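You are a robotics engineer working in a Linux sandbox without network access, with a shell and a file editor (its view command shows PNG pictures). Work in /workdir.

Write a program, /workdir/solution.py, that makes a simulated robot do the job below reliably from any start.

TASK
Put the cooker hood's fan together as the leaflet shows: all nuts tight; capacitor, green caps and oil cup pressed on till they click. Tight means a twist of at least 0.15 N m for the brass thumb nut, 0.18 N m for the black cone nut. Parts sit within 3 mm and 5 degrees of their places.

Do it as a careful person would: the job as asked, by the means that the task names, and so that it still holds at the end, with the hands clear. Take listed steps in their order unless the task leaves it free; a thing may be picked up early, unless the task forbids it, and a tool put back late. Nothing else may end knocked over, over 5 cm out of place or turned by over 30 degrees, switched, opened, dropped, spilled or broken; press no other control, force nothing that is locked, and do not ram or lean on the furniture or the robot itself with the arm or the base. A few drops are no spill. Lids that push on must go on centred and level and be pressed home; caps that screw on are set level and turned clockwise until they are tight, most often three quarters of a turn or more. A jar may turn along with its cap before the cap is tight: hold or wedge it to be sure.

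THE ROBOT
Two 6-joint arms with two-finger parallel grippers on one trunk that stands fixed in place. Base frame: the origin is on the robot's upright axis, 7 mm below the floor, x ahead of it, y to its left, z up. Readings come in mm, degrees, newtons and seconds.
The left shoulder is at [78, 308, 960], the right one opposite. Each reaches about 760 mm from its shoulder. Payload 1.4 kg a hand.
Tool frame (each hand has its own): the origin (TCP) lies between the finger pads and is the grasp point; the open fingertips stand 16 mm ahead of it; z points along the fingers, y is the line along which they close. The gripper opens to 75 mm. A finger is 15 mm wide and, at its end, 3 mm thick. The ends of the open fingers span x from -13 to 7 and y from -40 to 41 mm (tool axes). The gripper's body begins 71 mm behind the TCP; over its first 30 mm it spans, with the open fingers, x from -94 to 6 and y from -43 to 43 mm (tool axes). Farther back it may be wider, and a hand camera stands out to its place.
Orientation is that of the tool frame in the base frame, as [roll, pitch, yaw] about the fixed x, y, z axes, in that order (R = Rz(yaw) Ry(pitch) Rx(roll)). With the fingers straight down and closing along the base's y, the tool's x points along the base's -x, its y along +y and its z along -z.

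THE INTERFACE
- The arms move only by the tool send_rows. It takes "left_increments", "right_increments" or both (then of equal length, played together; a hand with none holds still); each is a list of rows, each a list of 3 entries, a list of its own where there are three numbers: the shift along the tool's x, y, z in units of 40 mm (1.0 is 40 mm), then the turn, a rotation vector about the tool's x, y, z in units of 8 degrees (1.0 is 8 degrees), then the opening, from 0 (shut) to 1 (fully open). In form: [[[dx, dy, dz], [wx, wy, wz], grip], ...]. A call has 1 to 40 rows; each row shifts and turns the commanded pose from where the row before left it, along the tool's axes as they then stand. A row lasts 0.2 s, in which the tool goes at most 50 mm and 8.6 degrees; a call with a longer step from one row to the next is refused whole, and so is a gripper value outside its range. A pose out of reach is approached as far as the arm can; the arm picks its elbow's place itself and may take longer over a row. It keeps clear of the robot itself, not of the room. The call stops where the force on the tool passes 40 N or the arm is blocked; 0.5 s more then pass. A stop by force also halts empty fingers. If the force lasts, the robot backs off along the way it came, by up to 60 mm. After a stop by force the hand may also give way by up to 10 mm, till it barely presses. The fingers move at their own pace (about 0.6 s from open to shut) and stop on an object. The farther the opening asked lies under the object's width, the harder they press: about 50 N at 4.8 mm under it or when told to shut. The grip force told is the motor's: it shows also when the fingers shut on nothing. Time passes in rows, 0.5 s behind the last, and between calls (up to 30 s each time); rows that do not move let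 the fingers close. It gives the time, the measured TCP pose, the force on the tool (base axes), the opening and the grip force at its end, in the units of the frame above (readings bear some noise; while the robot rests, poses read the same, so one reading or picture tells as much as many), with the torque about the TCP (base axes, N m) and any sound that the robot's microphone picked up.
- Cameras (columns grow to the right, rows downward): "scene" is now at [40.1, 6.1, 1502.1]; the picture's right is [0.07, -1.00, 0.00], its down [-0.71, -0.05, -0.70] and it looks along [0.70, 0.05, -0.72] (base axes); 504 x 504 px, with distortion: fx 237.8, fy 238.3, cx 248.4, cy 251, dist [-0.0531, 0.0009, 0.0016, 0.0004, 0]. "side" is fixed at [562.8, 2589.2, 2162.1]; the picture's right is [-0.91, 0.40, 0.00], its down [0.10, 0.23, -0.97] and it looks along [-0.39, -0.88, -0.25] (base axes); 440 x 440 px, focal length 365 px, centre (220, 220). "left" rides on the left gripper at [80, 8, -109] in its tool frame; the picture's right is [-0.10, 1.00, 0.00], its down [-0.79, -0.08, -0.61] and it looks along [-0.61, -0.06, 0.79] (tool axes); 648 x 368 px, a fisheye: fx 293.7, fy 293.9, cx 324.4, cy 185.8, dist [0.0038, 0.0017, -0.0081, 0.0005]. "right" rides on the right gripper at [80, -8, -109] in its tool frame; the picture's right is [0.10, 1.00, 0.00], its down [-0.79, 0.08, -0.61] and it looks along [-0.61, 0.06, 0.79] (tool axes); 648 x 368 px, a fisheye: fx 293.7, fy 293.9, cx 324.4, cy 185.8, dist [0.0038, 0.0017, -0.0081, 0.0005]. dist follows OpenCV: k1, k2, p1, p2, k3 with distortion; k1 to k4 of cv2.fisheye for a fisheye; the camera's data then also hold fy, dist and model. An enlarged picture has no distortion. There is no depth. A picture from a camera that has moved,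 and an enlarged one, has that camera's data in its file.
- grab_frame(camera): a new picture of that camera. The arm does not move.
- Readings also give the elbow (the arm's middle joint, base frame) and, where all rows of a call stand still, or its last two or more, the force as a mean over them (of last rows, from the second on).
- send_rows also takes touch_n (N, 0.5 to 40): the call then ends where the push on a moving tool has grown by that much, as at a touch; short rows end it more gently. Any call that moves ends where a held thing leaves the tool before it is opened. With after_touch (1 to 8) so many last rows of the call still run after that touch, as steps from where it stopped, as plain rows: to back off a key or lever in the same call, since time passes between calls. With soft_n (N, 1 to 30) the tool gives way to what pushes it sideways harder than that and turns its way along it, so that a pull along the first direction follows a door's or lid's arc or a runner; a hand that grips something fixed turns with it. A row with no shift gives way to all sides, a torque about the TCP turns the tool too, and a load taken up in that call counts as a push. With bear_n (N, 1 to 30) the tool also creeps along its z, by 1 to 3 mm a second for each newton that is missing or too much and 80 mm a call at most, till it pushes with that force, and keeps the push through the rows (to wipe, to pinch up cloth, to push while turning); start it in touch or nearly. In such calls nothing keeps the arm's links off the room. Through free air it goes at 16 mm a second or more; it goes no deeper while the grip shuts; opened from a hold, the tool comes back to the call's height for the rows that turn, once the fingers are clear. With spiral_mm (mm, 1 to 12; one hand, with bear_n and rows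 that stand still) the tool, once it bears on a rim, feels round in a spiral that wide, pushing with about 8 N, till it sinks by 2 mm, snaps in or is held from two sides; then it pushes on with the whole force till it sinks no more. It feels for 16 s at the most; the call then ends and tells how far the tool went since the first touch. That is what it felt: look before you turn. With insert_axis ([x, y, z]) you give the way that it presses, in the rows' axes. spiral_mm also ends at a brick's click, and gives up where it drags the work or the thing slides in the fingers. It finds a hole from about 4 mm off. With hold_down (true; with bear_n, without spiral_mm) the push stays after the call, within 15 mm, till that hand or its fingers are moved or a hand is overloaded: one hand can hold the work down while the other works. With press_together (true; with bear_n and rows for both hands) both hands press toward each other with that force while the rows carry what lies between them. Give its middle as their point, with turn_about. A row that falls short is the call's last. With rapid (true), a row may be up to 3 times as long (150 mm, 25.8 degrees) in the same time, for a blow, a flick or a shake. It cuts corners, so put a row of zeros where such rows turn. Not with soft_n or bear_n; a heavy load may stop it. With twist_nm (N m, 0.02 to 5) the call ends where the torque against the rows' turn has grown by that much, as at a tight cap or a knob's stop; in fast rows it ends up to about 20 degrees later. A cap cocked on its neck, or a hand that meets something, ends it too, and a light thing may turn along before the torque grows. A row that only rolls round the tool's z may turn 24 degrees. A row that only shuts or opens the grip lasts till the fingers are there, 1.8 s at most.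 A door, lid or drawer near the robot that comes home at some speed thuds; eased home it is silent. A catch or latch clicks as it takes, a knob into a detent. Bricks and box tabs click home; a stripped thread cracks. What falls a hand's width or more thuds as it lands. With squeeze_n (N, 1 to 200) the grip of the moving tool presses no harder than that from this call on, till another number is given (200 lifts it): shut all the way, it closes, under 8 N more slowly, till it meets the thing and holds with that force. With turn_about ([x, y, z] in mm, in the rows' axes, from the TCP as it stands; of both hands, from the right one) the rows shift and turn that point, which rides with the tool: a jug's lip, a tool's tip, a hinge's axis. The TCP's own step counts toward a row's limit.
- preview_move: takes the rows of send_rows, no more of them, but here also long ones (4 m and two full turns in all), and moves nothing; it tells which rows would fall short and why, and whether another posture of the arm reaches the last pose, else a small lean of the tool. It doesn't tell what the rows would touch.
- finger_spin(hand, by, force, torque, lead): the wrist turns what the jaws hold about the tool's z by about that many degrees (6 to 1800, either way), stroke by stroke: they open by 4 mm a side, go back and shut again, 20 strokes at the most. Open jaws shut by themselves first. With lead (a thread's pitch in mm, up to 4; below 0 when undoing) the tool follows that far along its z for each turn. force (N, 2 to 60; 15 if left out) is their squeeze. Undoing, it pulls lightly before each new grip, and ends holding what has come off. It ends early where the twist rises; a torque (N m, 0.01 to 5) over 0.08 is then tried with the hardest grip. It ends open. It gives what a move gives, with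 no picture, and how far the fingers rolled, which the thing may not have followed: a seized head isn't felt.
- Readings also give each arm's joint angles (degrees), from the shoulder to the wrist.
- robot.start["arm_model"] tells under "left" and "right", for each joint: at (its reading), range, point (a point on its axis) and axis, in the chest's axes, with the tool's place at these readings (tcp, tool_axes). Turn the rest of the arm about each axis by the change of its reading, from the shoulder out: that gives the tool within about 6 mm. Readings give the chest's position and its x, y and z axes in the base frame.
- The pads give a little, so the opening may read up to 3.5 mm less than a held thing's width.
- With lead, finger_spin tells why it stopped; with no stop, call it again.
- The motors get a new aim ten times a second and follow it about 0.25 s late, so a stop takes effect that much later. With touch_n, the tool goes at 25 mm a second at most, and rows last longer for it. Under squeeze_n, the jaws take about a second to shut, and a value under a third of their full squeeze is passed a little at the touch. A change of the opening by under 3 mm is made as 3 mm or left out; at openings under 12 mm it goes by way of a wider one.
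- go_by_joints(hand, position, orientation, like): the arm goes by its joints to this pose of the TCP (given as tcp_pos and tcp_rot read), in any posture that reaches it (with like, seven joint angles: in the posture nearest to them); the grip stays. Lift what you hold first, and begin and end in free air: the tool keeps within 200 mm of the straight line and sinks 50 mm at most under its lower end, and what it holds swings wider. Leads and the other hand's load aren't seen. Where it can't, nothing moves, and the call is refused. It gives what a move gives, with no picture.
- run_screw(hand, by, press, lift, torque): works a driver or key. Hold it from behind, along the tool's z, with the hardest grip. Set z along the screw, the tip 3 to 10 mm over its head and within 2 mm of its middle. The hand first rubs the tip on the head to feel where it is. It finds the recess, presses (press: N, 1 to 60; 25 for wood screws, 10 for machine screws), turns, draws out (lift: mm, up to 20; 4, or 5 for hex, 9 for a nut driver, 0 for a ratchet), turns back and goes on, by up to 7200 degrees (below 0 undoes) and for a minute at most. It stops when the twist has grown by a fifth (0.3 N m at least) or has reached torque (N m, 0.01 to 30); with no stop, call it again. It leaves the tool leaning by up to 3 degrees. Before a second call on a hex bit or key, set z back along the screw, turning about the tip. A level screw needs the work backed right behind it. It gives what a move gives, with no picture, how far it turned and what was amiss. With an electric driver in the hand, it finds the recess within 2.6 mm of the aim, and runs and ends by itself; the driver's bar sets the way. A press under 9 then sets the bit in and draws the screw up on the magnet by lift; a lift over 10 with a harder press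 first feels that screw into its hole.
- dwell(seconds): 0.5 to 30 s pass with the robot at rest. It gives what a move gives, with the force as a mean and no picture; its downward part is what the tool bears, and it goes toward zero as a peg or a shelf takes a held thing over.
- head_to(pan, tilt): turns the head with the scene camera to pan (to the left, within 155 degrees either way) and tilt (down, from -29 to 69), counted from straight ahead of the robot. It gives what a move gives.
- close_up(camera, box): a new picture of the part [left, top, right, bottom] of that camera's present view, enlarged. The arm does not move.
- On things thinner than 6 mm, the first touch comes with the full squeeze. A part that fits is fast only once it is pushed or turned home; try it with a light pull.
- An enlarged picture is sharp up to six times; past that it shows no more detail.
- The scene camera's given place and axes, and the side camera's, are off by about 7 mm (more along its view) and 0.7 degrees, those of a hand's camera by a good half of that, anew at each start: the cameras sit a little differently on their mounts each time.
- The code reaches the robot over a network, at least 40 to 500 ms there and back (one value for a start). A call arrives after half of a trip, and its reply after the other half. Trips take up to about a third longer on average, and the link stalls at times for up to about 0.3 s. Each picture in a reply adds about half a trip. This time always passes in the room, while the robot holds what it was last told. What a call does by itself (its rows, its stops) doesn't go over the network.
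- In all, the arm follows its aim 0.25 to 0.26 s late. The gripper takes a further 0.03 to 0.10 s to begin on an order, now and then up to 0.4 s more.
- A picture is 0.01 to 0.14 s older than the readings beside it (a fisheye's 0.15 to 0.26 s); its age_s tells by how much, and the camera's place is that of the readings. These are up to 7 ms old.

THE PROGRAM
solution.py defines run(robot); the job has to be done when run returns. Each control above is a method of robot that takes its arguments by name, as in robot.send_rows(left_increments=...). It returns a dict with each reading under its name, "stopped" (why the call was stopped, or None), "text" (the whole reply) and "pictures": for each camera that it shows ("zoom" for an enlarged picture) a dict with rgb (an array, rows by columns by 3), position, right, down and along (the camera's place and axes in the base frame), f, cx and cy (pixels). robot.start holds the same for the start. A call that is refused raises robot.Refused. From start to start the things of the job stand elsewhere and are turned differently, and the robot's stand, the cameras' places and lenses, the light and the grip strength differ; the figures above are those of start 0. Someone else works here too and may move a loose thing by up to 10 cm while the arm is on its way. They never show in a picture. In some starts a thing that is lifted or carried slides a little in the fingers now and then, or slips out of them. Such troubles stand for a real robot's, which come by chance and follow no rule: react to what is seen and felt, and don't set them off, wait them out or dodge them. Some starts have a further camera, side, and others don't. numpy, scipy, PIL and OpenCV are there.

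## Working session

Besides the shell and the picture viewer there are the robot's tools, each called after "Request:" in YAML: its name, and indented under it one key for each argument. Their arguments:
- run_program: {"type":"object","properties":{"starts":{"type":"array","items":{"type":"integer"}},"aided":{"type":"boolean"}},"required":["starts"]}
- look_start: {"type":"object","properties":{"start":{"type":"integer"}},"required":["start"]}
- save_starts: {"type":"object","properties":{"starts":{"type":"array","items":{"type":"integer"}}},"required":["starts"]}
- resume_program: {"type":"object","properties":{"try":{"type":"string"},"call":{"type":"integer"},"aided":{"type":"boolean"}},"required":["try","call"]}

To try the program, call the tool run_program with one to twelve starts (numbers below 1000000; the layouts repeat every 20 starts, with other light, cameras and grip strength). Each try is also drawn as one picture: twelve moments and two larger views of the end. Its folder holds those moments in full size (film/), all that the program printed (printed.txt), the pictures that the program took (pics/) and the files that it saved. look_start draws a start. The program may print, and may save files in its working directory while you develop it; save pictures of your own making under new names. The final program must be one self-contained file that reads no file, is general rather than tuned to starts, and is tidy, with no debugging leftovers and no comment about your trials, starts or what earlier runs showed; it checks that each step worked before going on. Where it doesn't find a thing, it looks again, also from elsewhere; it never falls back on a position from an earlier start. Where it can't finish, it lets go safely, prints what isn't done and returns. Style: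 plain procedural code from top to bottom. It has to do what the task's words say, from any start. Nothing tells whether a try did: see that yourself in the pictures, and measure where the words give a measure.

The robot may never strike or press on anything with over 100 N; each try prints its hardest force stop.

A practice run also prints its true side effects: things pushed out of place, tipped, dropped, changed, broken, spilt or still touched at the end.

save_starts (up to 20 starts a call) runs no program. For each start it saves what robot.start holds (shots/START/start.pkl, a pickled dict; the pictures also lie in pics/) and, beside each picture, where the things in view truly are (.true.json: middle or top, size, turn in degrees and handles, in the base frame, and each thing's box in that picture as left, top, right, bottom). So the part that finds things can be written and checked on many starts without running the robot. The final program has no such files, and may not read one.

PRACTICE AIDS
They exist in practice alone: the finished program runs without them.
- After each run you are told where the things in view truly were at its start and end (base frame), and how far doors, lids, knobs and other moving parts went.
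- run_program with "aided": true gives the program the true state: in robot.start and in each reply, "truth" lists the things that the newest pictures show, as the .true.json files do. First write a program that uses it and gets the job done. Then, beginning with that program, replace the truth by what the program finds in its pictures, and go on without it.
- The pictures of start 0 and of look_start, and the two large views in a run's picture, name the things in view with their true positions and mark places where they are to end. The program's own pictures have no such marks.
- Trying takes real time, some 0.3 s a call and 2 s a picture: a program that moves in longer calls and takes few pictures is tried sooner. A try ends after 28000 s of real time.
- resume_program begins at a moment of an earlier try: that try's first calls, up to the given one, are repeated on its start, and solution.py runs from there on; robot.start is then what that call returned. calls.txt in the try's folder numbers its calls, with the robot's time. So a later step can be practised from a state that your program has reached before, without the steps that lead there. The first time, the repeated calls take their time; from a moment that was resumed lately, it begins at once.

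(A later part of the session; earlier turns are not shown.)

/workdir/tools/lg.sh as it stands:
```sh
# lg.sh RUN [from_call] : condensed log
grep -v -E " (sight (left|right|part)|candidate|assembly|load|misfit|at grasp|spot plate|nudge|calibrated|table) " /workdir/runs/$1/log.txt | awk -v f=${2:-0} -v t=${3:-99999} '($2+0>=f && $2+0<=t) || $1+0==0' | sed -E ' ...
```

```bash
cd /workdir && cat src/m9_run.py tmp/dv.py src/m8c_screw.py
```

```text
# ---------------------------------------------------------------------- run

def wake(robot):
    """Sets up the records and takes both arms to their resting place."""
    WORLD.clear()
    WORLD.update(robot=robot, plate={'kind': 'plate'}, parts=[], mats=[], walls=np.zeros((0, 3)), clicked=False, slack=0,
                 random=np.random.default_rng(1))
    for hand in SIDE:
        ARM[hand] = {'calibration': CALIBRATION_GUESS, 'stiction': np.full((2, 6), 0.5), 'opening': 75, 'part': None}
    take_readings(robot.start)
    for hand in SIDE:
        go_by_joints(hand, *ARM[hand]['read'])
        if DEV.get('resume'): continue  #DEV
        swing_to(hand, np.r_[ARM[hand]['q'][0], HOME[1:]])
        swing_to(hand, HOME)


def next_loose(kind):
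    """A loose part of this kind; if none is known, it is looked for from other sides."""
    for roll in (15, -15, 0):
        if not loose(kind):
            take_stock(survey(roll))
    if not loose(kind):
        raise RuntimeError('a %s was not found' % kind)
    return min(loose(kind), key=lambda part: (part.get('tries', 0) // 4, middle_of(part)[0]))


def put_aside(hand, grasp):
    """Sets down a part that cannot be seated in its present grasp."""
    part = ARM[hand]['part']
    for target in (setting_down(hand, part, grasp, 0, free_spots(part, [hand]), lambda frame: True), part['pose']):
        if target is not None and ARM[hand]['part']:
            set_down(hand, target)
    if ARM[hand]['part']:
        raise RuntimeError('there is no room to set the %s down' % part['kind'])


def fetch_and_put_on(kind, place):
    """Gets a part of this kind onto its place, standing it upright first if need be."""
    home = home_of(kind, place)
    for attempt in range(12):
        part = next_loose(kind)
        part['tries'] = part.get('tries', 0) + 1
        WORLD['slack'] = 0.4 * max(0, attempt - 4)
        if not inspect(part):
            continue
        level_plate()
        ways = {hand: placings(hand, kind, home) for hand in SIDE}
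        ease = {hand: min(ways[hand].values(), default=(999,))[0] for hand in SIDE}
        part['pose'] = levelled(part)
        plan = best_transfer(part, part['pose'], ways)
        note('PLAN', kind, plan, ease, time.process_time())  #DEV
        limit = min(ease.values()) + 45 + 12 * attempt
        if plan is None or plan[0] > limit:
            if regrasp(part, sorted(SIDE, key=ease.get), lambda at: (best_transfer(part, at, ways) or (999,))[0] < limit):
                continue
        if plan is None:
            make_room_for(part)
            continue
        _, hand, grasp, yaw = plan
        if pick(hand, part, grasp):
            if put_on(hand, home @ pose(rot_z(yaw))):
                return hand, part, grasp
            if is_holding(hand):
                put_aside(hand, grasp)
            if search_for_plate(hand):
                bring_plate()
    raise RuntimeError('a %s could not be put on' % kind)


def refit(hand, part, grasp):
    """Takes hold of a part that does not sit right, to press it again or to put it on anew."""
    only_press = part['kind'] in CLICKING and (WORLD['clicked'] or is_centred(part))
    part['pose'] = WORLD['plate']['pose'] @ part.pop('seat')
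    if only_press and take_hold(hand, part, grasp):
        leave_on(hand, part['goal'])
    elif pick(hand, part, grasp) and not put_on(hand, part['goal']) and is_holding(hand):
        put_aside(hand, grasp)


def secure(hand, part, grasp):
    """Checks a part that was put on, and sees to it that it is home and fast; tells whether it is."""
    kind = part['kind']
    for attempt in range(3):
        if 'seat' not in part or not measure_seat(hand, part):
            break
        if kind in SCREWED and is_centred(part):
            if screw_down(part):
                return True
            hand = widest_stroke(part)[0]
        elif is_home(part) and (WORLD['clicked'] or kind not in CLICKING or attempt == 2):
            return True
        else:
            refit(hand, part, grasp)
    return False


def mount(kind, place):
    """One step of the leaflet."""
    for _ in range(4):
        hand, part, grasp = fetch_and_put_on(kind, place)
        if secure(hand, part, grasp):
            part.update(home=True, seat=shifted(part['goal'], (part['seat'] - part['goal'])[:3, 3] * (0.8, 0.8, 0)))
            return
        note('NOT SECURED', kind)  #DEV
        search_for_plate(hand)
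        if 'seat' in part:
            look_again(hand, part)
    raise RuntimeError('a %s does not sit as it should' % kind)


def get_ready():
    calibrate()
    views = survey(0)
    map_table(views)
    take_stock(views)
    for kind, (count, *_) in LOOKS.items():
        if len(loose(kind)) < count:
            take_stock(survey(15))
            break
    save_state('stock')  #DEV
    bring_plate()
    save_state('plate')  #DEV


def run(robot):
    to_do = [(kind, place) for kind, (places, _, _) in STEPS.items() for place in places]
    wake(robot)
    try:
        get_ready()
        while to_do:
            note('==== STEP', 17 - len(to_do), to_do[0][0])  #DEV
            mount(*to_do[0])
            save_state(str(17 - len(to_do)))  #DEV
            to_do.pop(0)
        print('The fan is put together.')
    except (RuntimeError, robot.Refused) as trouble:
        note(traceback.format_exc())  #DEV
        print('Stopped, as %s. Not done: %s.' % (trouble, ', '.join(kind for kind, _ in to_do)))
    for hand in SIDE:
        if ARM[hand]['part']:
            set_down(hand, ARM[hand]['part']['pose'])
    if 'table' in WORLD:
        park()
def save_state(name):
    note('STATE',name,'cpu',time.process_time())
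    pickle.dump((ARM,{k:v for k,v in WORLD.items() if k!='robot'},DEV['calls'],DEV['n']),open('state_%s.pkl'%name,'wb'))
def resume(robot,run,name):
    a,w,c,n=pickle.load(open('/workdir/runs/%s/state_%s.pkl'%(run,name),'rb'));ARM.update(a);WORLD.update(w);WORLD['robot']=robot;DEV['calls']=0;DEV['n']=n
def stages(first,last):
    todo=[(k,pl) for k,(places,_,_) in STEPS.items() for pl in places]
    for i in range(first,last+1):
        note('==== STEP',i,todo[i][0]);mount(*todo[i]);save_state(str(i))
def guarded(f):
    try:f()
    except Exception:_note(traceback.format_exc());print('FAILED',traceback.format_exc()[-150:])
_note=note
def note(*w):
    _note(*w)
    if w and w[0]=='==== STEP':DEV['step_at']=DEV['calls']
    if DEV.get('calls',0)-DEV.get('step_at',100)>DEV.get('limit',300) or DEV.get('calls',0)>1800:raise Exception('dev limit')
_run=run
def run(robot):guarded(lambda:_run(robot))
# ------------------------------------------------------------------ screwing

def turning_pose(part, height, azimuth, tilt):
    return over(pose(np.eye(3), part['goal'][:3, 3]), height) @ grasp_pose(part['kind'], (azimuth, tilt, 0))


def widest_stroke(part):
    """The hand, the tilt and the falling azimuths of the longest clear clockwise stroke on a nut."""
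    kind = part['kind']
    points, strokes = obstacles(part, near=middle_of(part) + 60 * UP), []
    points = points[points[:, 2] > WORLD['table'] + STEPS[kind][1] + 2]
    for hand, tilt in itertools.product(SIDE, (15, 9, 21, 3, 27, 33, 39)):
        run, roll = [], 0
        for azimuth in range(720, 0, -8):
            tools = [turning_pose(part, STEPS[kind][1] + extra, azimuth, tilt) for extra in (0, 8, 25)]
            if posture_cost(hand, tools, GRIPS[kind][0] + 12, points, 6) is None:
                run = []
                continue
            last, roll = roll, joints_for(hand, tools[0])[5]
            run = run * int(abs(roll - last) < 30) + [azimuth]
            strokes.append((8 * len(run) - 3 * abs(tilt - 15) * min(1, len(run) / 20), hand, tilt, run))
    if not strokes:
        raise RuntimeError('no hand can turn the %s' % kind)
    return max(strokes)[1:]


def sweep(hand, tools, opening, turn, **options):
    """Works the jaws, then takes the tool through these poses by so many degrees a row."""
    arm = ARM[hand]
    arm['opening'] = opening
    corners = [q for q in (joints_for(hand, tool, -5) for tool in tools[1:]) if q is not None]
    path = paced(hand, [arm['q']] + corners, 40, turn)
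    aims = leading_aims(hand, path)
    return send(hand, [arm['aim']] * 2 + aims + [aims[-1], at_rest(hand, path[-1])], squeeze_n=200, **options)


def screw_down(part):
    """Turns a nut clockwise, stroke by stroke, till it is down and twice in a row stops the hand by its twist."""
    kind = part['kind']
    width, home = GRIPS[kind][0], STEPS[kind][1]
    hand, tilt, azimuths = widest_stroke(part)
    note('STROKE', hand, tilt, azimuths[0], azimuths[-1])  #DEV
    arm, height, allowance, stops = ARM[hand], part['seat'][2, 3], np.zeros(3), 0
    arm['opening'] = width + 12
    above = joints_for(hand, turning_pose(part, height + 20, azimuths[0], tilt), -5)
    if above is None or not (travel(hand, above) and measure_seat(hand, part)):
        return False
    glide(hand, turning_pose(part, height, azimuths[0], tilt), 8)
    turns = (azimuths[0] - azimuths[-1]) / 360
    for stroke in range(int(14 / turns)):
        if stops or stroke % 4 == 0:
            if not sight_seat(hand, part, 1):
                break
            height = max(part['seat'][2, 3], home)
            stops *= is_home(part)
        if stops == 2:
            break
        tools = [turning_pose(part, max(height + (azimuth - azimuths[0]) / 360, home), azimuth, tilt)
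                 for azimuth in azimuths]
        trim(hand, tools[0], 1.8)
        sweep(hand, tools, 0, 2.5 if stops else 7.8, twist_nm=1.45 * SCREWED[kind])
        note('TURN', stroke, arm['width'], difference(tools[-1], tool_now(hand)), arm['torque'], WORLD['stop'])  #DEV
        stops = stops + 1 if 'torque grew' in WORLD['stop'] and arm['width'] > width - 4 else 0
        reached = min(range(len(tools)), key=lambda i: abs(difference(tools[i], tool_now(hand))[5]))
        height = max(height - turns * reached / len(tools), home)
        back = [turning_pose(part, height, azimuth, tilt) for azimuth in azimuths[max(reached, 1)::-1]]
        sweep(hand, [shifted(tool, allowance * i / len(back)) for i, tool in enumerate(back, 1)], width + 12, 7.8)
        allowance = np.clip(allowance + 0.6 * difference(back[-1], tool_now(hand))[:3], -5, 5)
        note('back', difference(back[-1], tool_now(hand)))  #DEV
    rise(hand, 25)
    return stops == 2
```

```bash
cd /workdir && for s in 100 101 102 103 104 105 110 111 113 114 115 119; do echo "== $s"; grep -E "STATE [0-9ps]" runs/034_start$s/log.txt | awk '{printf "%s:%s ", $4, $2}'; echo; grep -c "LANDED capacitor" runs/034_start$s/log.txt; done; sh tools/lg.sh 034_start102 100 330 | grep -v residual | head -90
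```

```text
== 100
stock:99 plate:112 0:175 1:219 2:327 
1
== 101
stock:99 plate:113 0:176 1:211 2:244 3:287 4:318 5:429 6:524 7:608 8:646 9:681 10:760 11:796 12:849 13:914 14:947 15:990 16:1025 
1
== 102
stock:99 plate:110 
7
== 103
stock:99 plate:109 0:291 1:429 
7
== 104
stock:99 plate:137 
8
== 105
stock:99 plate:109 0:348 1:377 2:432 3:476 4:512 5:655 6:798 7:1024 8:1057 9:1095 10:1179 11:1245 12:1282 13:1328 14:1416 15:1614 
7
== 110
stock:99 plate:110 0:249 1:295 2:375 3:413 4:445 5:575 6:744 7:837 8:880 9:916 10:1001 11:1101 12:1136 13:1172 14:1211 15:1254 16:1302 
4
== 111
stock:99 plate:110 
13
== 113
stock:99 plate:108 0:182 1:272 2:307 3:440 4:484 5:611 6:735 7:831 8:861 9:926 10:1085 11:1135 12:1186 13:1259 
1
== 114
stock:148 plate:162 0:254 1:286 2:321 3:394 4:433 5:552 6:659 7:788 8:866 9:910 10:1027 11:1181 12:1235 13:1269 14:1307 15:1363 
1
== 115
stock:99 plate:113 
5
== 119
stock:99 plate:135 
8
 224 110 find plate 46 0.7
 224 110 pulled [-72.08 -28.13 0.37 -0.09 -0.07 -3.44]
 224 110 STATE plate cpu 26.66
 224 110 ==== STEP 0 capacitor
 231 112 label [-0.42 -3.36] 0.19
 231 112 inspect capacitor right 47 0.86 91.28 [0.36 1.3 1.58]
 231 112 PLAN capacitor None {'left': 9, 'right': 10} 27.51
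 231 112 PICK right capacitor (270, 114, 1) [593.49 -240.61 756.51]
 249 125 closed capacitor 33.2 34.0
 251 127 SET DOWN right [436.29 -246.32 756.69] 90.0
 262 134 label [-0.08 4.36] 0.19
 262 134 inspect capacitor right 52 0.82 89.42 [0.87 1.24 -2.04]
 262 134 PLAN capacitor None {'left': 9, 'right': 10} 28.97
 262 134 PICK right capacitor (270, 102, 0) [433.48 -245.57 755.01]
 276 143 closed capacitor 31.1 32
 279 145 SET DOWN right [440.43 -212.87 756.69] 90.0
 295 152 label [0.8 3.5] 0.19
 295 152 inspect capacitor right 57 0.87 90.05 [2.27 1.21 -0.87]
 295 152 PLAN capacitor None {'left': 9, 'right': 10} 30.76
 295 152 PICK right capacitor (90, -48, 0) [445.21 -210.73 756.17]
 308 160 closed capacitor 31.1 32
 310 162 SET DOWN right [440.73 -183.13 749.72] 13.0
 326 169 inspect capacitor right 62 0.84 0.27 [5.74 -2.8 -3.47]
 326 169 PLAN capacitor (10, 'right', (0, 12, 0), 180) {'left': 9, 'right': 10} 32.54
 326 169 PICK right capacitor (0, 12, 0) [447.29 -185.26 746.34]
 338 177 closed capacitor 17.1 18
 340 179 STATE held179 cpu 32.8
 354 191 lined up 0 1.21 [-3.66 -2.87 -5.4 -0.55 -0.56 0.05]
 361 197 lined up 1 1.99 [-5.28 -2.34 -5.33 -0.66 0.29 0.09]
 367 203 lined up 2 0.23 [-3.95 -3.91 -5.45 -1.18 -0.25 0.17]
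 374 206 LANDED capacitor 72 [34.74 16.37 -1.8 9.31 -15.7 1.4 ] [34.74 16.37 -1.8 9.31 -15.7 1.4 ] [-1.9 -1.7 -0.9]
 386 216 lined up 0 3.93 [-1.13 -1.44 -5.37 -0. 0.24 -0.29]
 393 222 lined up 1 1.91 [-5.93 -3.18 -6.14 -0.6 1.22 0.11]
 399 228 lined up 2 1.46 [-3.22 -4.11 -7.24 -1.31 0.37 0.11]
 402 231 lined up 3 0.26 [-4.62 -4.7 -7.07 -1.39 0.66 -0.15]
 409 234 LANDED capacitor 79 [30.55 16.09 -3.66 8.35 -15.04 1. ] [30.55 16.09 -3.66 8.35 -15.04 1. ] [-0.1 -0.7 0.3]
 422 245 lined up 0 2.99 [-1.73 -5.59 -8.05 -1.62 -0.51 -0.25]
 428 251 lined up 1 2.92 [-1.85 -5.49 -8.33 -1.67 -0.49 -0.06]
 435 257 lined up 2 2.48 [-2.32 -5.63 -8.31 -1.82 -0.32 -0.15]
 441 263 lined up 3 2.3 [-2.51 -5.7 -8.16 -1.83 -0.29 -0.14]
 448 266 LANDED capacitor 86 [34.69 10.39 -6.75 7.29 -15.74 0.89] [34.69 10.39 -6.75 7.29 -15.74 0.89] [0.3 0.4 -0.6]
 462 277 lined up 0 3.51 [-2.31 -4.54 -10.13 -0.64 0.31 0.04]
 468 283 lined up 1 2.91 [-2.94 -4.69 -10.05 -0.69 0.16 -0.16]
 474 289 lined up 2 3.01 [-2.46 -5.61 -9.2 -1.31 -0.12 -0.15]
 480 295 lined up 3 1.59 [-4.36 -5.6 -9.39 -1.03 0.13 -0.21]
 488 298 LANDED capacitor 93 [34.2 13.65 -5.32 8.48 -15.46 1.06] [34.2 13.65 -5.32 8.48 -15.46 1.06] [0.7 0.8 -0.1]
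 500 308 lined up 0 2.24 [-4.63 -2.56 -5.8 -0.39 1.03 0.21]
 506 314 lined up 1 2.29 [-6.86 -3.64 -6.82 -1.13 1.05 0.12]
 513 320 lined up 2 4.18 [-9.07 -6.23 -6.84 -1.77 1.38 0.19]
 518 325 lined up 3 0.92 [-5.93 -4.8 -6.76 -1.56 0.81 0.09]
 526 328 LANDED capacitor 100 [30.14 17.92 -1.81 8.61 -14.68 1.09] [30.14 17.92 -1.81 8.61 -14.68 1.09] [-0.2 -0.9 -0.3]
 File "solution.py", line 2452, in guarded
 try:f()
 ~^^
 File "solution.py", line 2460, in <lambda>
 def run(robot):guarded(lambda:_run(robot))
 ~~~~^^^^^^^
 File "solution.py", line 2428, in run
 mount(*to_do[0])
 ~~~~~^^^^^^^^^^^
 File "solution.py", line 2396, in mount
 hand, part, grasp = fetch_and_put_on(kind, place)
 ~~~~~~~~~~~~~~~~^^^^^^^^^^^^^
 File "solution.py", line 2357, in fetch_and_put_on
 if put_on(hand, home @ pose(rot_z(yaw))):
 ~~~~~~^^^^^^^^^^^^^^^^^^^^^^^^^^^^^^^
 File "solution.py", line 2086, in put_on
 if above is None or not (travel(hand, above) and is_holding(hand) and sight_widely(hand) and engage(hand, seat)):
 ~~~~~~^^^^^^^^^^^^
 File "solution.py", line 1996, in engage
 if start(hand, seat, offset):
 ~~~~~^^^^^^^^^^^^^^^^^^^^
 File "solution.py", line 1975, in wedge_in
 if not hover_over(hand, leaning, offset - 2.5 * (along + across)):
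 ~~~~~~~~~~^^^^^^^^^^^^^^^^^^^^^^^^^^^^^^^^^^^^^^^^^^^^^^^^
 File "solution.py", line 1931, in hover_over
 sight_joint(hand, 0.8)
 ~~~~~~~~~~~^^^^^^^^^^^
 File "solution.py", line 1859, in sight_joint
 sight_assembly(hand, view, WORLD['plate']['doubt'] + spread(*[sway] * 3, *[sway / 6] * 3))
 ~~~~~~~~~~~~~~^^^^^^^^^^^^^^^^^^^^^^^^^^^^^^^^^^^^^^^^^^^^^^^^^^^^^^^^^^^^^^^^^^^^^^^^^^^^
 File "solution.py", line 1834, in sight_assembly
 note('assembly', view['n'], found['score'], difference(found['pose'], plate['pose'])) #DEV
 ~~~~^^^^^^^^^^^^^^^^^^^^^^^^^^^^^^^^^^^^^^^^^^^^^^^^^^^^^^^^^^^^^^^^^^^^^^^^^^^^^^^^^
 File "solution.py", line 2458, in note
 if DEV.get('calls',0)-DEV.get('step_at',100)>DEV.get('limit',300) or DEV.get('calls',0)>1800:raise Exception('dev limit')
 ^^^^^^^^^^^^^^^^^^^^^^^^^^^^
Exception: dev limit
```

```bash
cd /workdir && cat > tools/lg.sh <<'EOF'
# lg.sh RUN [from_call] : condensed log
grep -E '^ *[0-9]+ +[0-9]+ ' /workdir/runs/$1/log.txt | grep -v -E " (sight (left|right|part)|candidate|assembly|load|misfit|at grasp|spot plate|nudge|calibrated|table|residual|label) " | awk -v f=${2:-0} -v t=${3:-99999} '($2+0>=f && $2+0<=t)' | sed -E 's/np\.float64\(([0-9]+)\.[0-9]*\)/\1/g; s/ +/ /g; s/\[ /[/g; s/^ [0-9]+ //' | cut -c1-170
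EOF
for s in 100 101 102 103 104 105 110 111 113 114 115 119; do echo "== $s"; sh tools/lg.sh 034_start$s | grep -E "LANDED capacitor|PLAN capacitor \(" | cut -c1-140 | head -8; done
```

```text
== 100
138 PLAN capacitor (11, 'right', (180, 12, 0), 0) {'left': 10, 'right': 9} 29.59
166 LANDED capacitor 61 [0.2 -0.55 0.09 -4.35 7.17 0.31] [0.21 -1.03 3.94 -0.18 -0.34 0.51] [1.7 0. 6.8]
== 101
137 PLAN capacitor (11, 'right', (180, 12, 0), 0) {'left': 10, 'right': 9} 28.7
167 LANDED capacitor 62 [0.24 -1.04 0.38 -4.55 7.33 -0.02] [0.22 -1.37 3.53 -0.12 0.34 0.09] [2.1 0.9 5.4]
== 102
169 PLAN capacitor (10, 'right', (0, 12, 0), 180) {'left': 9, 'right': 10} 32.54
206 LANDED capacitor 72 [34.74 16.37 -1.8 9.31 -15.7 1.4 ] [34.74 16.37 -1.8 9.31 -15.7 1.4 ] [-1.9 -1.7 -0.9]
234 LANDED capacitor 79 [30.55 16.09 -3.66 8.35 -15.04 1. ] [30.55 16.09 -3.66 8.35 -15.04 1. ] [-0.1 -0.7 0.3]
266 LANDED capacitor 86 [34.69 10.39 -6.75 7.29 -15.74 0.89] [34.69 10.39 -6.75 7.29 -15.74 0.89] [0.3 0.4 -0.6]
298 LANDED capacitor 93 [34.2 13.65 -5.32 8.48 -15.46 1.06] [34.2 13.65 -5.32 8.48 -15.46 1.06] [0.7 0.8 -0.1]
328 LANDED capacitor 100 [30.14 17.92 -1.81 8.61 -14.68 1.09] [30.14 17.92 -1.81 8.61 -14.68 1.09] [-0.2 -0.9 -0.3]
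353 LANDED capacitor 106 [32.24 13.41 -1.81 8.24 -14.54 1.13] [32.24 13.41 -1.81 8.24 -14.54 1.13] [0.1 1.6 0.3]
363 PLAN capacitor (10, 'right', (0, 12, 0), 180) {'left': 9, 'right': 10} 38.83
== 103
129 PLAN capacitor (11, 'right', (0, 12, 0), 180) {'left': 9, 'right': 10} 29.17
151 LANDED capacitor 60 [28.11 18.17 -6.17 10.15 -14.85 1.9 ] [28.11 18.17 -6.17 10.15 -14.85 1.9 ] [-1. -0.8 1.1]
176 LANDED capacitor 66 [25.76 16.33 -6.15 9.7 -13.86 1.81] [25.76 16.33 -6.15 9.7 -13.86 1.81] [0.3 -0.6 -0.3]
189 LANDED capacitor 70 [27.41 17.11 -5.54 9.53 -13.99 1.68] [27.41 17.11 -5.54 9.53 -13.99 1.68] [-0.6 0.1 -0.4]
208 LANDED capacitor 75 [29.11 18.42 -5.53 9.84 -14.57 1.73] [29.11 18.42 -5.53 9.84 -14.57 1.73] [0.5 -0.1 0.4]
221 LANDED capacitor 80 [28.15 17.34 -6.03 9.46 -14.76 1.61] [28.15 17.34 -6.03 9.46 -14.76 1.61] [-0.5 -0.9 -1.5]
234 LANDED capacitor 84 [28.75 19.61 -5.26 9.64 -14.29 1.69] [28.75 19.61 -5.26 9.64 -14.29 1.69] [-0.5 0.4 -0.5]
246 PLAN capacitor (10, 'right', (180, 12, 0), 0) {'left': 9, 'right': 10} 34.04
== 104
157 PLAN capacitor (11, 'right', (0, 12, 0), 180) {'left': 10, 'right': 10} 31.7
184 LANDED capacitor 66 [23.17 20.33 -3.27 8.63 -8.61 1.28] [23.17 20.33 -3.27 8.63 -8.61 1.28] [-0.2 0.1 -0.1]
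215 LANDED capacitor 73 [21.6 21.38 -5.69 10. -10.75 0.9 ] [21.6 21.38 -5.69 10. -10.75 0.9 ] [-2. -2.2 -0.5]
239 LANDED capacitor 79 [23.89 19.93 -5.29 10.4 -11.53 1.34] [23.89 19.93 -5.29 10.4 -11.53 1.34] [-2.2 -2. -1.6]
256 PLAN capacitor (10, 'right', (0, 12, 0), 180) {'left': 10, 'right': 10} 36.34
299 LANDED capacitor 99 [24.81 21.83 -3.51 9.2 -9.33 1.19] [24.81 21.83 -3.51 9.2 -9.33 1.19] [-3. -4.3 0.6]
326 LANDED capacitor 106 [25.32 24.66 -1.65 10.78 -11.14 1.33] [25.32 24.66 -1.65 10.78 -11.14 1.33] [-3. -2.3 -0.7]
356 LANDED capacitor 113 [20.97 23.69 -5.66 9.99 -11.22 1.24] [20.97 23.69 -5.66 9.99 -11.22 1.24] [-0.8 -0.3 0.2]
== 105
177 PLAN capacitor (53, 'left', (180, 0, 0), -180) {'left': 11, 'right': 999} 38.59
207 LANDED capacitor 74 [27.1 -9.53 -6.08 -4.86 -15.76 1.24] [27.1 -9.53 -6.08 -4.86 -15.76 1.24] [0. 0.6 -0.5]
226 LANDED capacitor 80 [27.71 -9.19 -5.76 -5.37 -15.76 0.94] [27.71 -9.19 -5.76 -5.37 -15.76 0.94] [1.3 0.2 0.4]
239 LANDED capacitor 84 [28.68 -11.04 -6.12 -5.13 -15.72 1.02] [28.68 -11.04 -6.12 -5.13 -15.72 1.02] [0.3 -0.4 0. ]
254 LANDED capacitor 89 [28.98 -8.22 -4.87 -4.72 -15.94 1.29] [28.98 -8.22 -4.87 -4.72 -15.94 1.29] [-0.3 0.5 1.1]
276 LANDED capacitor 95 [29.14 -13.57 -4.97 -5. -16.26 0.98] [29.14 -13.57 -4.97 -5. -16.26 0.98] [-1.7 0.2 0.4]
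295 LANDED capacitor 100 [27.97 -12.39 -5.22 -5.07 -15.63 0.9 ] [27.97 -12.39 -5.22 -5.07 -15.63 0.9 ] [-0.4 -0.9 -0.2]
305 PLAN capacitor (12, 'left', (180, 12, 0), 0) {'left': 11, 'right': 999} 43.61
== 110
153 PLAN capacitor (21, 'right', (270, 6, 0), -180) {'left': 10, 'right': 10} 32.57
181 LANDED capacitor 66 [26.7 16.66 -9.97 7.99 -15.68 -0.4 ] [26.7 16.66 -9.97 7.99 -15.68 -0.4 ] [-0.4 -0.3 -0.4]
191 LANDED capacitor 70 [30.54 15.33 -10.79 7.21 -17.03 -1.11] [30.54 15.33 -10.79 7.21 -17.03 -1.11] [0.2 0.3 -0.2]
216 LANDED capacitor 77 [24.83 15.69 -8.6 6.07 -16.74 -0.36] [24.83 15.69 -8.6 6.07 -16.74 -0.36] [-0.7 0.1 -0.2]
239 LANDED capacitor 84 [0.81 -0.36 1.5 4.09 -12.17 0.01] [-1.29 -0.03 4.23 -0.68 -0.45 0.36] [-0.2 -0.4 4.5]
== 111
158 PLAN capacitor (10, 'right', (270, 12, 0), -180) {'left': 23, 'right': 9} 33.05
188 LANDED capacitor 67 [25.43 15.55 -6.7 7.74 -14.94 -0.94] [25.43 15.55 -6.7 7.74 -14.94 -0.94] [-0.5 0.1 0.2]
204 LANDED capacitor 73 [24.95 15.27 -5.6 7.12 -15.28 -0.61] [24.95 15.27 -5.6 7.12 -15.28 -0.61] [-0.1 0.1 1. ]
216 LANDED capacitor 77 [27.11 15.79 -5.6 7.15 -14.91 -0.48] [27.11 15.79 -5.6 7.15 -14.91 -0.48] [-0.1 -0.1 0.3]
226 LANDED capacitor 81 [23.19 16.89 -7.48 7.07 -15.09 -0.53] [23.19 16.89 -7.48 7.07 -15.09 -0.53] [0.6 -1. -0.2]
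241 LANDED capacitor 86 [25.4 14.53 -5.69 7.82 -14.51 -0.67] [25.4 14.53 -5.69 7.82 -14.51 -0.67] [0.5 0.5 -0.1]
250 LANDED capacitor 90 [28.85 14.78 -7.44 8.17 -15.73 -0.32] [28.85 14.78 -7.44 8.17 -15.73 -0.32] [0.1 -1. 0.2]
260 PLAN capacitor (10, 'right', (270, 12, 0), -180) {'left': 23, 'right': 9} 37.88
== 113
138 PLAN capacitor (11, 'right', (180, 12, 0), 0) {'left': 21, 'right': 9} 31.39
173 LANDED capacitor 66 [0.12 -0.6 -0.33 -4.26 7.62 0.21] [-0.01 -0.84 2.76 0.17 0.01 0.25] [1.7 0.7 5.1]
== 114
192 PLAN capacitor (12, 'right', (180, 12, 0), 0) {'left': 10, 'right': 10} 42.3
227 LANDED capacitor 90 [0.4 -0.75 -0.18 -5.36 6.69 -0.24] [0.28 -1.11 4.25 -0.06 -0.58 0.09] [0. -0.2 6.7]
== 115
160 PLAN capacitor (10, 'right', (270, 12, 0), -180) {'left': 10, 'right': 10} 32.02
204 LANDED capacitor 68 [23.49 20.45 0.27 8.67 -9.86 -1.75] [23.49 20.45 0.27 8.67 -9.86 -1.75] [-0.2 -0.1 0.4]
235 LANDED capacitor 75 [22.74 19.68 -7.59 10.9 -14.15 -1.73] [22.74 19.68 -7.59 10.9 -14.15 -1.73] [-1.8 -1.3 -0.1]
254 PLAN capacitor (10, 'right', (270, 12, 0), -180) {'left': 10, 'right': 10} 36.3
296 LANDED capacitor 97 [22.67 20.5 0.16 8.64 -9.88 -1.49] [22.67 20.5 0.16 8.64 -9.88 -1.49] [-0.8 -1.1 -0.2]
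327 LANDED capacitor 104 [24.03 23.02 0.97 11.07 -13.87 -1.23] [24.03 23.02 0.97 11.07 -13.87 -1.23] [-3.2 -3.6 -1.6]
346 PLAN capacitor (10, 'right', (270, 12, 0), -180) {'left': 10, 'right': 10} 40.44
386 LANDED capacitor 126 [23.06 23.84 -2.57 9.65 -10.65 -1.73] [23.06 23.84 -2.57 9.65 -10.65 -1.73] [-2. -2.9 -0.2]
== 119
161 PLAN capacitor (13, 'right', (0, 12, 0), 180) {'left': 10, 'right': 10} 35.22
204 LANDED capacitor 67 [24.44 18.62 -7.32 10.8 -13.41 1.71] [24.44 18.62 -7.32 10.8 -13.41 1.71] [0.5 1.6 0. ]
223 LANDED capacitor 73 [27.25 20.36 -5.17 11.33 -13.24 1.28] [27.25 20.36 -5.17 11.33 -13.24 1.28] [-2.5 -1.4 -0.9]
242 LANDED capacitor 78 [27.14 18.78 -4.16 11.08 -12.8 1.57] [27.14 18.78 -4.16 11.08 -12.8 1.57] [-1. -1.2 -0.1]
273 LANDED capacitor 85 [26.01 20.54 -4.21 11.23 -12.92 1.18] [26.01 20.54 -4.21 11.23 -12.92 1.18] [-3.7 -3.9 -0.4]
304 LANDED capacitor 92 [25.01 15.96 -3.85 9.62 -12.76 1.48] [25.01 15.96 -3.85 9.62 -12.76 1.48] [0.9 1.9 0.5]
332 LANDED capacitor 99 [28.32 20.54 -2.8 11.15 -12.91 1.46] [28.32 20.54 -2.8 11.15 -12.91 1.46] [-0.5 -0.3 -0.8]
342 PLAN capacitor (10, 'right', (0, 12, 0), 180) {'left': 10, 'right': 10} 41.35
```

```bash
cd /workdir && for s in 100 101 102 103 104 105 110 111 113 114 115 119; do echo "== $s"; sh tools/lg.sh 034_start$s | grep -E "REPLY|LOST|NO PATH|NOT SEC|REFUSED|NO REGR" | grep -v -E "torque grew|heard: snap'\]" | cut -c1-230 | head -14; done
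```

```text
== 100
261 NOT SECURED rubber mount
== 101
== 102
== 103
304 REPLY left ['stops so far: 1, the hardest at 42 N', 'stopped in row 15 (left hand): the force on the tool passed its limit at 42 N (the readings are from after the st
306 REPLY left ['stops so far: 2, the hardest at 44 N', 'stopped in row 14 (left hand): the force on the tool passed its limit at 44 N (the readings are from after the st
308 REPLY left ['heard: thud, thud', 'stops so far: 2, the hardest at 44 N']
309 REPLY left ['heard: thud, thud, thud', 'stops so far: 2, the hardest at 44 N']
310 REPLY left ['stops so far: 2, the hardest at 44 N']
312 REPLY left ['stops so far: 2, the hardest at 44 N']
314 REPLY left ['stops so far: 2, the hardest at 44 N']
316 REPLY left ['stops so far: 2, the hardest at 44 N']
318 REPLY left ['stops so far: 2, the hardest at 44 N']
320 REPLY left ['stops so far: 2, the hardest at 44 N']
322 REPLY left ['stops so far: 2, the hardest at 44 N']
323 REPLY left ['stops so far: 2, the hardest at 44 N']
324 REPLY left ['stops so far: 2, the hardest at 44 N']
325 REPLY left ['stops so far: 2, the hardest at 44 N']
== 104
== 105
118 NO REGRASP capacitor {'left': 0, 'right': 0}
== 110
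2513 1016 REPLY left ['stopped in row 6 (left hand): the held thing left the tool; the commanded pose is now the measured one']
2514 1017 LOST housing 0.0 3.1
2516 1018 NO PATH left [-3.19 19.35 107.4 7.18 83.99 -4.8 ] [1.41 11.16 82.67 67.59 105.17 63.68]
2516 1018 NO PATH left [-3.19 19.35 107.4 7.18 83.99 -4.8 ] [-13.64 5.06 98.23 56.03 92.89 -16.52]
2516 1018 NO PATH left [-3.19 19.35 107.4 7.18 83.99 -4.8 ] [9.93 23.3 72.73 76.26 104.2 32.41]
== 111
== 113
135 REPLY right ['stopped in row 25 (right hand): the held thing left the tool; the commanded pose is now the measured one']
136 LOST capacitor 0.0 31.1
137 NO PATH right [0.02 41.11 102.35 43.76 124.02 -62.79] [-19.62 27.61 96.39 52.97 89. -9.23]
137 NO PATH right [0.02 41.11 102.35 43.76 124.02 -62.79] [-33.88 19.56 104.23 44.1 69.52 -28.45]
137 NO PATH right [0.02 41.11 102.35 43.76 124.02 -62.79] [-25.18 11.65 116.52 35.81 80.04 -31.74]
404 NOT SECURED rubber mount
1767 866 REPLY right ['stops so far: 1, the hardest at 306 N', 'stopped in row 7 (right hand): the force on the tool passed its limit at 306 N (the readings are from afte
1769 868 REPLY right ['stops so far: 1, the hardest at 306 N']
1771 869 REPLY right ['stops so far: 1, the hardest at 306 N']
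1773 870 REPLY right ['stops so far: 1, the hardest at 306 N']
1774 871 REPLY right ['stops so far: 1, the hardest at 306 N']
1776 872 REPLY right ['stops so far: 1, the hardest at 306 N']
1778 873 REPLY right ['stops so far: 1, the hardest at 306 N']
1782 875 REPLY right ['stops so far: 1, the hardest at 306 N']
== 114
== 115
== 119
189 REPLY right ['stops so far: 1, the hardest at 40 N', 'stopped in row 3 (right hand): the force on the tool passed its limit at 40 N (the readings are from after the s
191 REPLY right ['stops so far: 1, the hardest at 40 N']
192 REPLY right ['stops so far: 1, the hardest at 40 N']
193 REPLY right ['stops so far: 1, the hardest at 40 N']
194 REPLY right ['stops so far: 1, the hardest at 40 N']
196 REPLY right ['stops so far: 1, the hardest at 40 N']
197 REPLY right ['stops so far: 1, the hardest at 40 N']
198 REPLY right ['stops so far: 1, the hardest at 40 N']
199 REPLY right ['stops so far: 1, the hardest at 40 N']
200 REPLY right ['stops so far: 1, the hardest at 40 N']
202 REPLY right ['stops so far: 1, the hardest at 40 N']
203 REPLY right ['stops so far: 1, the hardest at 40 N']
205 REPLY right ['stops so far: 1, the hardest at 40 N']
207 REPLY right ['stops so far: 1, the hardest at 40 N']
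```

```bash
cd /workdir && sed -i "s#s/^ \[0-9\]+ //#s/^ ?[0-9]+ //#; s#| awk#| grep -v -E \"REPLY [a-z]+ ..stops so far[^']*'.\$\" | awk#" tools/lg.sh && cat tools/lg.sh && sh tools/lg.sh 034_start113 855 880; grep -E "^ *[0-9]+ +866 " runs/034_start113/log.txt | cut -c1-600; ls runs/034_start113 | grep -v -E '^(v[0-9]|view|state)'; sed -n '860,870p' runs/034_start113/calls.txt | cut -c1-200
```

```text
# lg.sh RUN [from_call] : condensed log
grep -E '^ *[0-9]+ +[0-9]+ ' /workdir/runs/$1/log.txt | grep -v -E " (sight (left|right|part)|candidate|assembly|load|misfit|at grasp|spot plate|nudge|calibrated|table|residual|label) " | grep -v -E "REPLY [a-z]+ ..stops so far[^']*'.$" | awk -v f=${2:-0} -v t=${3:-99999} '($2+0>=f && $2+0<=t)' | sed -E 's/np\.float64\(([0-9]+)\.[0-9]*\)/\1/g; s/ +/ /g; s/\[ /[/g; s/^ ?[0-9]+ //' | cut -c1-170
856 bear 5 [-0.9 0.3 8. ] [1.75 -0.2 38.79 0.67 -0.07 -0.01] 17.1
861 SEAT spacer 245 0.87 [-0.11 -0.88 58.16] 0.08
861 STATE 8 cpu 87.52
861 ==== STEP 9 impeller
863 inspect impeller right 246 0.67 0.3 [-0.39 -0.95 1.14]
863 PLAN impeller (8, 'right', (0, 12, 0), 120) {'left': 3, 'right': 0} 89.2
863 PICK right impeller (0, 12, 0) [554.01 -299.11 752.25]
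866 REPLY right ['stops so far: 1, the hardest at 306 N', 'stopped in row 7 (right hand): the force on the tool passed its limit at 306 N (the readings are from after the
874 inspect impeller right 248 0.14 8.69 [-7.35 0.05 7.96]
1767  866 REPLY right ['stops so far: 1, the hardest at 306 N', 'stopped in row 7 (right hand): the force on the tool passed its limit at 306 N (the readings are from after the stop); the commanded pose is now the measured one']
calls.txt
film
film.png
log.txt
pics
printed.txt
solution.py
860 1753.1 s close_up
861 1753.6 s close_up
862 1758.6 s send_rows
863 1758.8 s close_up
864 1763.8 s send_rows
865 1764.0 s close_up
866 1766.6 s send_rows
867 1767.5 s go_by_joints
868 1769.2 s send_rows
869 1770.9 s send_rows
870 1772.7 s send_rows
```

```bash
cd /workdir && cat src/m1_geometry.py src/m2_shapes.py
```

```text
# ---------------------------------------------------------------- geometry

def rot_x(angle):
    c, s = math.cos(math.radians(angle)), math.sin(math.radians(angle))
    return np.array([[1, 0, 0], [0, c, -s], [0, s, c]])


def rot_y(angle):
    c, s = math.cos(math.radians(angle)), math.sin(math.radians(angle))
    return np.array([[c, 0, s], [0, 1, 0], [-s, 0, c]])


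def rot_z(angle):
    c, s = math.cos(math.radians(angle)), math.sin(math.radians(angle))
    return np.array([[c, -s, 0], [s, c, 0], [0, 0, 1]])


def pose(rotation, position=(0, 0, 0)):
    out = np.eye(4)
    out[:3, :3], out[:3, 3] = rotation, position
    return out


def shifted(frame, offset):
    return pose(frame[:3, :3], frame[:3, 3] + offset)


def turned_about(frame, point, rotation):
    return pose(rotation, point - rotation @ point) @ frame


def apply(frame, points):
    return np.asarray(points, float) @ frame[:3, :3].T + frame[:3, 3]


def invert(frame):
    return pose(frame[:3, :3].T, -frame[:3, :3].T @ frame[:3, 3])


def rotation_of(vector):
    return cv2.Rodrigues(np.radians(np.asarray(vector, float)))[0]


def vector_of(rotation):
    return np.degrees(cv2.Rodrigues(rotation)[0].ravel())


def offset_pose(six):
    return pose(rotation_of(six[3:]), six[:3])


def difference(goal, frame):
    """The shift and the turn, in base axes, that take frame to goal."""
    return np.r_[goal[:3, 3] - frame[:3, 3], vector_of(goal[:3, :3] @ frame[:3, :3].T)]


def length(vector):
    return math.hypot(*vector)


def unit(vector):
    return np.asarray(vector, float) / max(length(vector), 1e-9)


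def heading(vector):
    return math.degrees(math.atan2(vector[1], vector[0]))


def angle_between(a, b):
    return math.degrees(math.acos(max(-1.0, min(1.0, unit(a) @ unit(b)))))


def swing(a, b):
    """The shortest rotation that takes direction a to direction b."""
    return rotation_of(unit(np.cross(a, b)) * angle_between(a, b))


def tilt_of(frame):
    return angle_between(frame[:3, 2], UP)


def spread(*sigmas):
    """Covariance of a pose from the sigmas of its shift and turn."""
    return np.diag(np.square(sigmas, dtype=float))


# -------------------------------------------------------------- kinematics

JOINT_LOW = np.array([-100.0, -60, 41, -83, 10, -112])
JOINT_HIGH = np.array([100.0, 110, 160, 83.5, 170, 112])
FINGERS_DOWN = np.diag([-1.0, 1.0, -1.0])
WRIST_TO_TCP = np.array([44.0, 0.0, 166.3])
CAMERA_MOUNT = {'left': pose(rot_z(95.585) @ rot_x(-37.728), [80.65, 6.7, -110.1]),
                'right': pose(rot_z(84.376) @ rot_x(-37.735), [79.27, -7.57, -110.3])}

# A calibration has four rows: the joints' zeros, their sag under the arm's weight,
# the error of the camera's mount and the error of the shoulder's place.
CALIBRATION_GUESS = np.array([[0, 0.4, 0.3, -1.4, 0, 0], [0, 0.3, 0, 0.3, -0.43, 0], [0] * 6, [0, 0, 0, 0, -1, 0]])
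CALIBRATION_SIGMA = np.array([[1.2, 1.2, 1.2, 2.5, 2.5, 2.5], [0.3] * 6,
                              [3, 3, 10, 0.3, 0.3, 0.3], [6, 6, 6, 0.8, 0.8, 0.8]])


def shoulder(hand):
    return np.array([60.0, 300.0 * SIDE[hand], 960.0])


def forward(hand, q):
    """The tool's pose as the robot reckons it from these joint angles."""
    side = SIDE[hand]
    wrist = rot_y(q[1] + q[2] + q[3] - 180)
    tool = wrist @ rot_x(side * (q[4] - 90)) @ rot_z(side * q[5]) @ FINGERS_DOWN
    place = (rot_y(q[1])[:, 2] * 264 + rot_y(q[1] + q[2] - 90) @ (245, 0, 60)
             - wrist[:, 2] * 74 + tool @ WRIST_TO_TCP + (20, 0, 0))
    slew = rot_z(-side * q[0])
    return pose(slew @ tool, slew @ place + shoulder(hand))


def inverse(hand, frame):
    """The inverse of forward, or None where the arm is too short."""
    side = SIDE[hand]
    wrist = frame[:3, 3] - frame[:3, :3] @ WRIST_TO_TCP - shoulder(hand)
    slew = heading(wrist)
    m = rot_z(-slew) @ frame[:3, :3] @ FINGERS_DOWN
    pitch = math.atan2(m[0, 2], m[2, 2])
    out = length(wrist[:2]) + 74 * math.sin(pitch) - 20
    high = wrist[2] + 74 * math.cos(pitch)
    forearm = math.hypot(245, 60)
    cosine = (out ** 2 + high ** 2 - 264 ** 2 - forearm ** 2) / (2 * 264 * forearm)
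    if abs(cosine) > 1:
        return None
    elbow = math.acos(cosine)
    upper = math.atan2(out, high) - math.atan2(forearm * math.sin(elbow), 264 + forearm * cosine)
    lower = elbow + math.atan2(60, 245)
    roll = math.atan2(-m[1, 2], math.hypot(m[1, 0], m[1, 1]))
    angles = np.degrees([0, upper, lower, pitch + math.pi - upper - lower,
                         math.pi / 2 + side * roll, side * math.atan2(m[1, 0], m[1, 1])])
    angles[0] = -side * slew
    return angles


def weight_on(q):
    """How hard the arm's own weight loads each joint, in rough units."""
    pitch, roll = math.radians(q[1] + q[2] + q[3] - 180), math.radians(q[4] - 90)
    upper, lower = math.sin(math.radians(q[1])), math.sin(math.radians(q[1] + q[2] - 13.76))
    wrist = -math.sin(pitch) * math.cos(roll)
    return np.array([0, upper + 0.6 * lower + 0.15 * wrist, lower + 0.25 * wrist, wrist,
                     math.sin(roll) * math.cos(pitch), 0])


def shoulder_error(hand, calibration):
    error = calibration[3]
    return shifted(turned_about(np.eye(4), shoulder(hand), rotation_of(error[3:])), error[:3])


def true_tool(hand, calibration, q):
    """Where the tool really is when the joints read q."""
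    angles = q + calibration[0] + calibration[1] * weight_on(q)
    return shoulder_error(hand, calibration) @ forward(hand, angles)


def camera_mount(hand, calibration):
    return CAMERA_MOUNT[hand] @ offset_pose(calibration[2])


def tool_at(hand, q):
    return true_tool(hand, ARM[hand]['calibration'], q)


def tool_now(hand):
    return tool_at(hand, ARM[hand]['q'])


def joints_for(hand, frame, room=0.0):
    """The readings at which the tool really is at frame, or None if out of reach."""
    calibration = ARM[hand]['calibration']
    q = inverse(hand, invert(shoulder_error(hand, calibration)) @ frame)
    if q is None:
        return None
    q = q - calibration[0]
    q = q - calibration[1] * weight_on(q)
    return q if room_in_joints(q) >= room else None


def room_in_joints(q):
    return min((q - JOINT_LOW).min(), (JOINT_HIGH - q).min())


def jacobian(hand, q, point):
    """Shift and turn, per degree of each joint, of a point given in the tool's frame."""
    frames = [forward(hand, q + step) @ pose(np.eye(3), point)
              for step in np.vstack([np.zeros(6), 0.05 * np.eye(6)])]
    return np.array([difference(frame, frames[0]) for frame in frames[1:]]).T / 0.05
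# ------------------------------------------------------------------ shapes

def circle(radius, step):
    count = max(8, int(2 * math.pi * radius / step))
    angles = (np.arange(count) + 0.37) * 2 * math.pi / count
    return np.c_[np.cos(angles), np.sin(angles), np.zeros(count)]


def spaced(a, b, step):
    a, b = np.array(a, float), np.array(b, float)
    count = max(1, round(length(b - a) / step))
    return a + ((np.arange(count) + 0.5) / count)[:, None] * (b - a)


def box_corners(box):
    return np.array(list(itertools.product(*zip(*box))))


def make_shape(lathes, blocks=(), step=1.0):
    """A solid of turned pieces (centre, profile of radius and height) and blocks (low, high, yaw).

    It holds its creases and walls, which cameras see, and a skin of points for the
    hands to keep clear of.
    """
    cones, creases, tangents, walls, skin = [], [], [], [], []
    for (x, y), profile in lathes:
        profile = np.array(profile, float)
        for i, (radius, z) in enumerate(profile):
            ends = i in (0, len(profile) - 1)
            sharp = ends or angle_between(profile[i] - profile[i - 1], profile[i + 1] - profile[i]) > 32
            if radius and sharp and not (i and np.array_equal(profile[i], profile[0])):
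                ring = circle(radius, min(step, radius / 2.5))
                creases.append(ring * radius + (x, y, z))
                tangents.append(np.cross(UP, ring) * 2 * math.pi * radius / len(ring))
            skin.append(circle(radius, step + 3) * radius + (x, y, z))
        for a, b in zip(profile, profile[1:]):
            cones.append((x, y, *a, *b))
            skin += [circle(r, 2 * step + 4) * r + (x, y, z) for r, z in spaced(a, b, 2 * step + 4)]
            if a[1] != b[1]:
                levels = spaced(a, b, step)
                walls += [(x, y, r, z, (b[0] - a[0]) / (b[1] - a[1]), abs(b[1] - a[1]) / len(levels))
                          for r, z in levels]
    blocks = [(np.array(low), np.array(high), rot_z(yaw)) for low, high, yaw in blocks]
    for low, high, turn in blocks:
        for a, b in itertools.combinations(box_corners((low, high)), 2):
            if np.count_nonzero(a - b) == 1:
                line = spaced(a, b, step) @ turn.T
                beside = line[:, None] + box_corners(0.05 * np.outer((-1, 1), a == b)) @ turn.T
                filled = np.any([((lo < beside @ r) & (beside @ r < hi)).all(axis=2) for lo, hi, r in blocks], axis=0)
                creases.append(line[filled.sum(axis=1) % 4 > 0])
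                tangents.append(np.tile(turn @ (b - a) / len(line), (len(creases[-1]), 1)))
                skin.append(np.vstack([a, b, spaced(a, b, step + 3)]) @ turn.T)
    skin = np.vstack(skin)
    centre = np.array([0, 0, skin[:, 2].max() / 2])
    return {'cones': np.reshape(cones, (-1, 6)), 'walls': np.reshape(walls, (-1, 6)), 'blocks': blocks,
            'creases': np.vstack(creases), 'tangents': np.vstack(tangents), 'skin': skin,
            'centre': centre, 'height': skin[:, 2].max(), 'girth': np.hypot(*skin.T[:2]).max(),
            'size': np.linalg.norm(skin - centre, axis=1).max()}


def tube(inner, outer, bottom, top):
    return [(inner, bottom), (outer, bottom), (outer, top), (inner, top), (inner, bottom)]


AXIS = (0.0, 0.0)
STUD_ANGLES, POST_ANGLES = (90, 210, 330), (20, 160, 270)
STUDS = [tuple(62 * rot_z(angle)[:2, 0]) for angle in STUD_ANGLES]
POSTS = [tuple(100 * rot_z(angle)[:2, 0]) for angle in POST_ANGLES]
PLATE_SLAB = np.array([115.55, 110.6, 11.4])
MAT_HEIGHT = 10.0

SHAPES = {
    'plate': make_shape(
        [(post, [(4.95, 12), (4.95, 117.7), (2.9, 117.7), (2.9, 130.6), (2, 131.6), (0, 131.6)]) for post in POSTS]
        + [(stud, [(2.65, 12), (2.65, 36.6), (1.9, 37.6), (0, 37.6)]) for stud in STUDS],
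        [((-115.55, -110.6, 4.8), PLATE_SLAB, 0),
         ((69.4, -98.5, 12.6), (110, -94.45, 22.5), 0), ((69.4, -75.55, 12.6), (110, -71.5, 22.5), 0),
         ((69.4, -98.5, 12.6), (73.35, -71.5, 22.5), 0), ((106.05, -98.5, 12.6), (110, -71.5, 22.5), 0)], 3.5),
    'capacitor': make_shape([], [((-16, -9, 0), (16, 9, 34), 0)], 1.5),
    'rubber mount': make_shape([(AXIS, tube(3.5, 10, 0, 12))]),
    'motor': make_shape(
        [(AXIS, [(0, 0), (26, 0), (26, 31), (4, 31), (4, 65), (3, 65), (3, 72), (2, 73), (0, 73)])]
        + [(stud, tube(3.8, 11, 0, 4)) for stud in STUDS],
        [((15, -9, 0), (56, 9, 4), angle) for angle in STUD_ANGLES], 2),
    'thumb nut': make_shape(
        [(AXIS, [(3.35, 0), (7, 0), (7, 7), (11.1, 7), (11.1, 17.3), (10.6, 18), (3.35, 18), (3.35, 0)])]),
    'spacer': make_shape([(AXIS, tube(4.4, 9, 0, 12))]),
    'impeller': make_shape(
        [(AXIS, [(4.4, 0), (64, 0), (64, 3), (12, 3), (12, 18), (4.4, 18), (4.4, 0)]),
         (AXIS, [(64, 3), (64, 42), (54, 42)])], step=2.5),
    'cone nut': make_shape(
        [(AXIS, [(0, 14), (4, 14), (4, 0), (13.95, 0.5), (13.95, 14.9)]),
         (AXIS, [(13.85, 14.9), (10.35, 23.7), (9.55, 24.8), (3.25, 29.6), (2.25, 30), (0, 30)])]),
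    'housing': make_shape(
        [(AXIS, [(78, 104), (78, 0), (81, 0), (81, 108), (53, 108), (53, 122), (50, 122), (50, 105)])]
        + [(post, tube(3.9, 11.1, 105, 108)) for post in POSTS],
        [((-27.9, 75, 61), (27.9, 114.3, 104.4), 0)]
        + [((80, -9, 105.2), (93, 9, 107.4), angle) for angle in POST_ANGLES], 3),
    'green cap': make_shape([(AXIS, [(0, 12), (3.4, 12), (3.4, 0), (8, 0), (8, 16), (6, 18), (0, 18)])]),
    'grease guard': make_shape(
        [(AXIS, [(47.5, 0), (48.5, 8.5), (55, 8.5), (55, 11.5), (44.8, 11.5), (24.5, 23.9), (24.5, 27.5),
                 (17.9, 27.5), (17.9, 40.9), (17.5, 42), (0, 42)])], step=2.5),
    'oil cup': make_shape(
        [(AXIS, [(0, 26), (18.5, 26), (18.5, 0), (23, 0), (23, 26), (20, 29), (0, 29)])], step=1.5),
}
```

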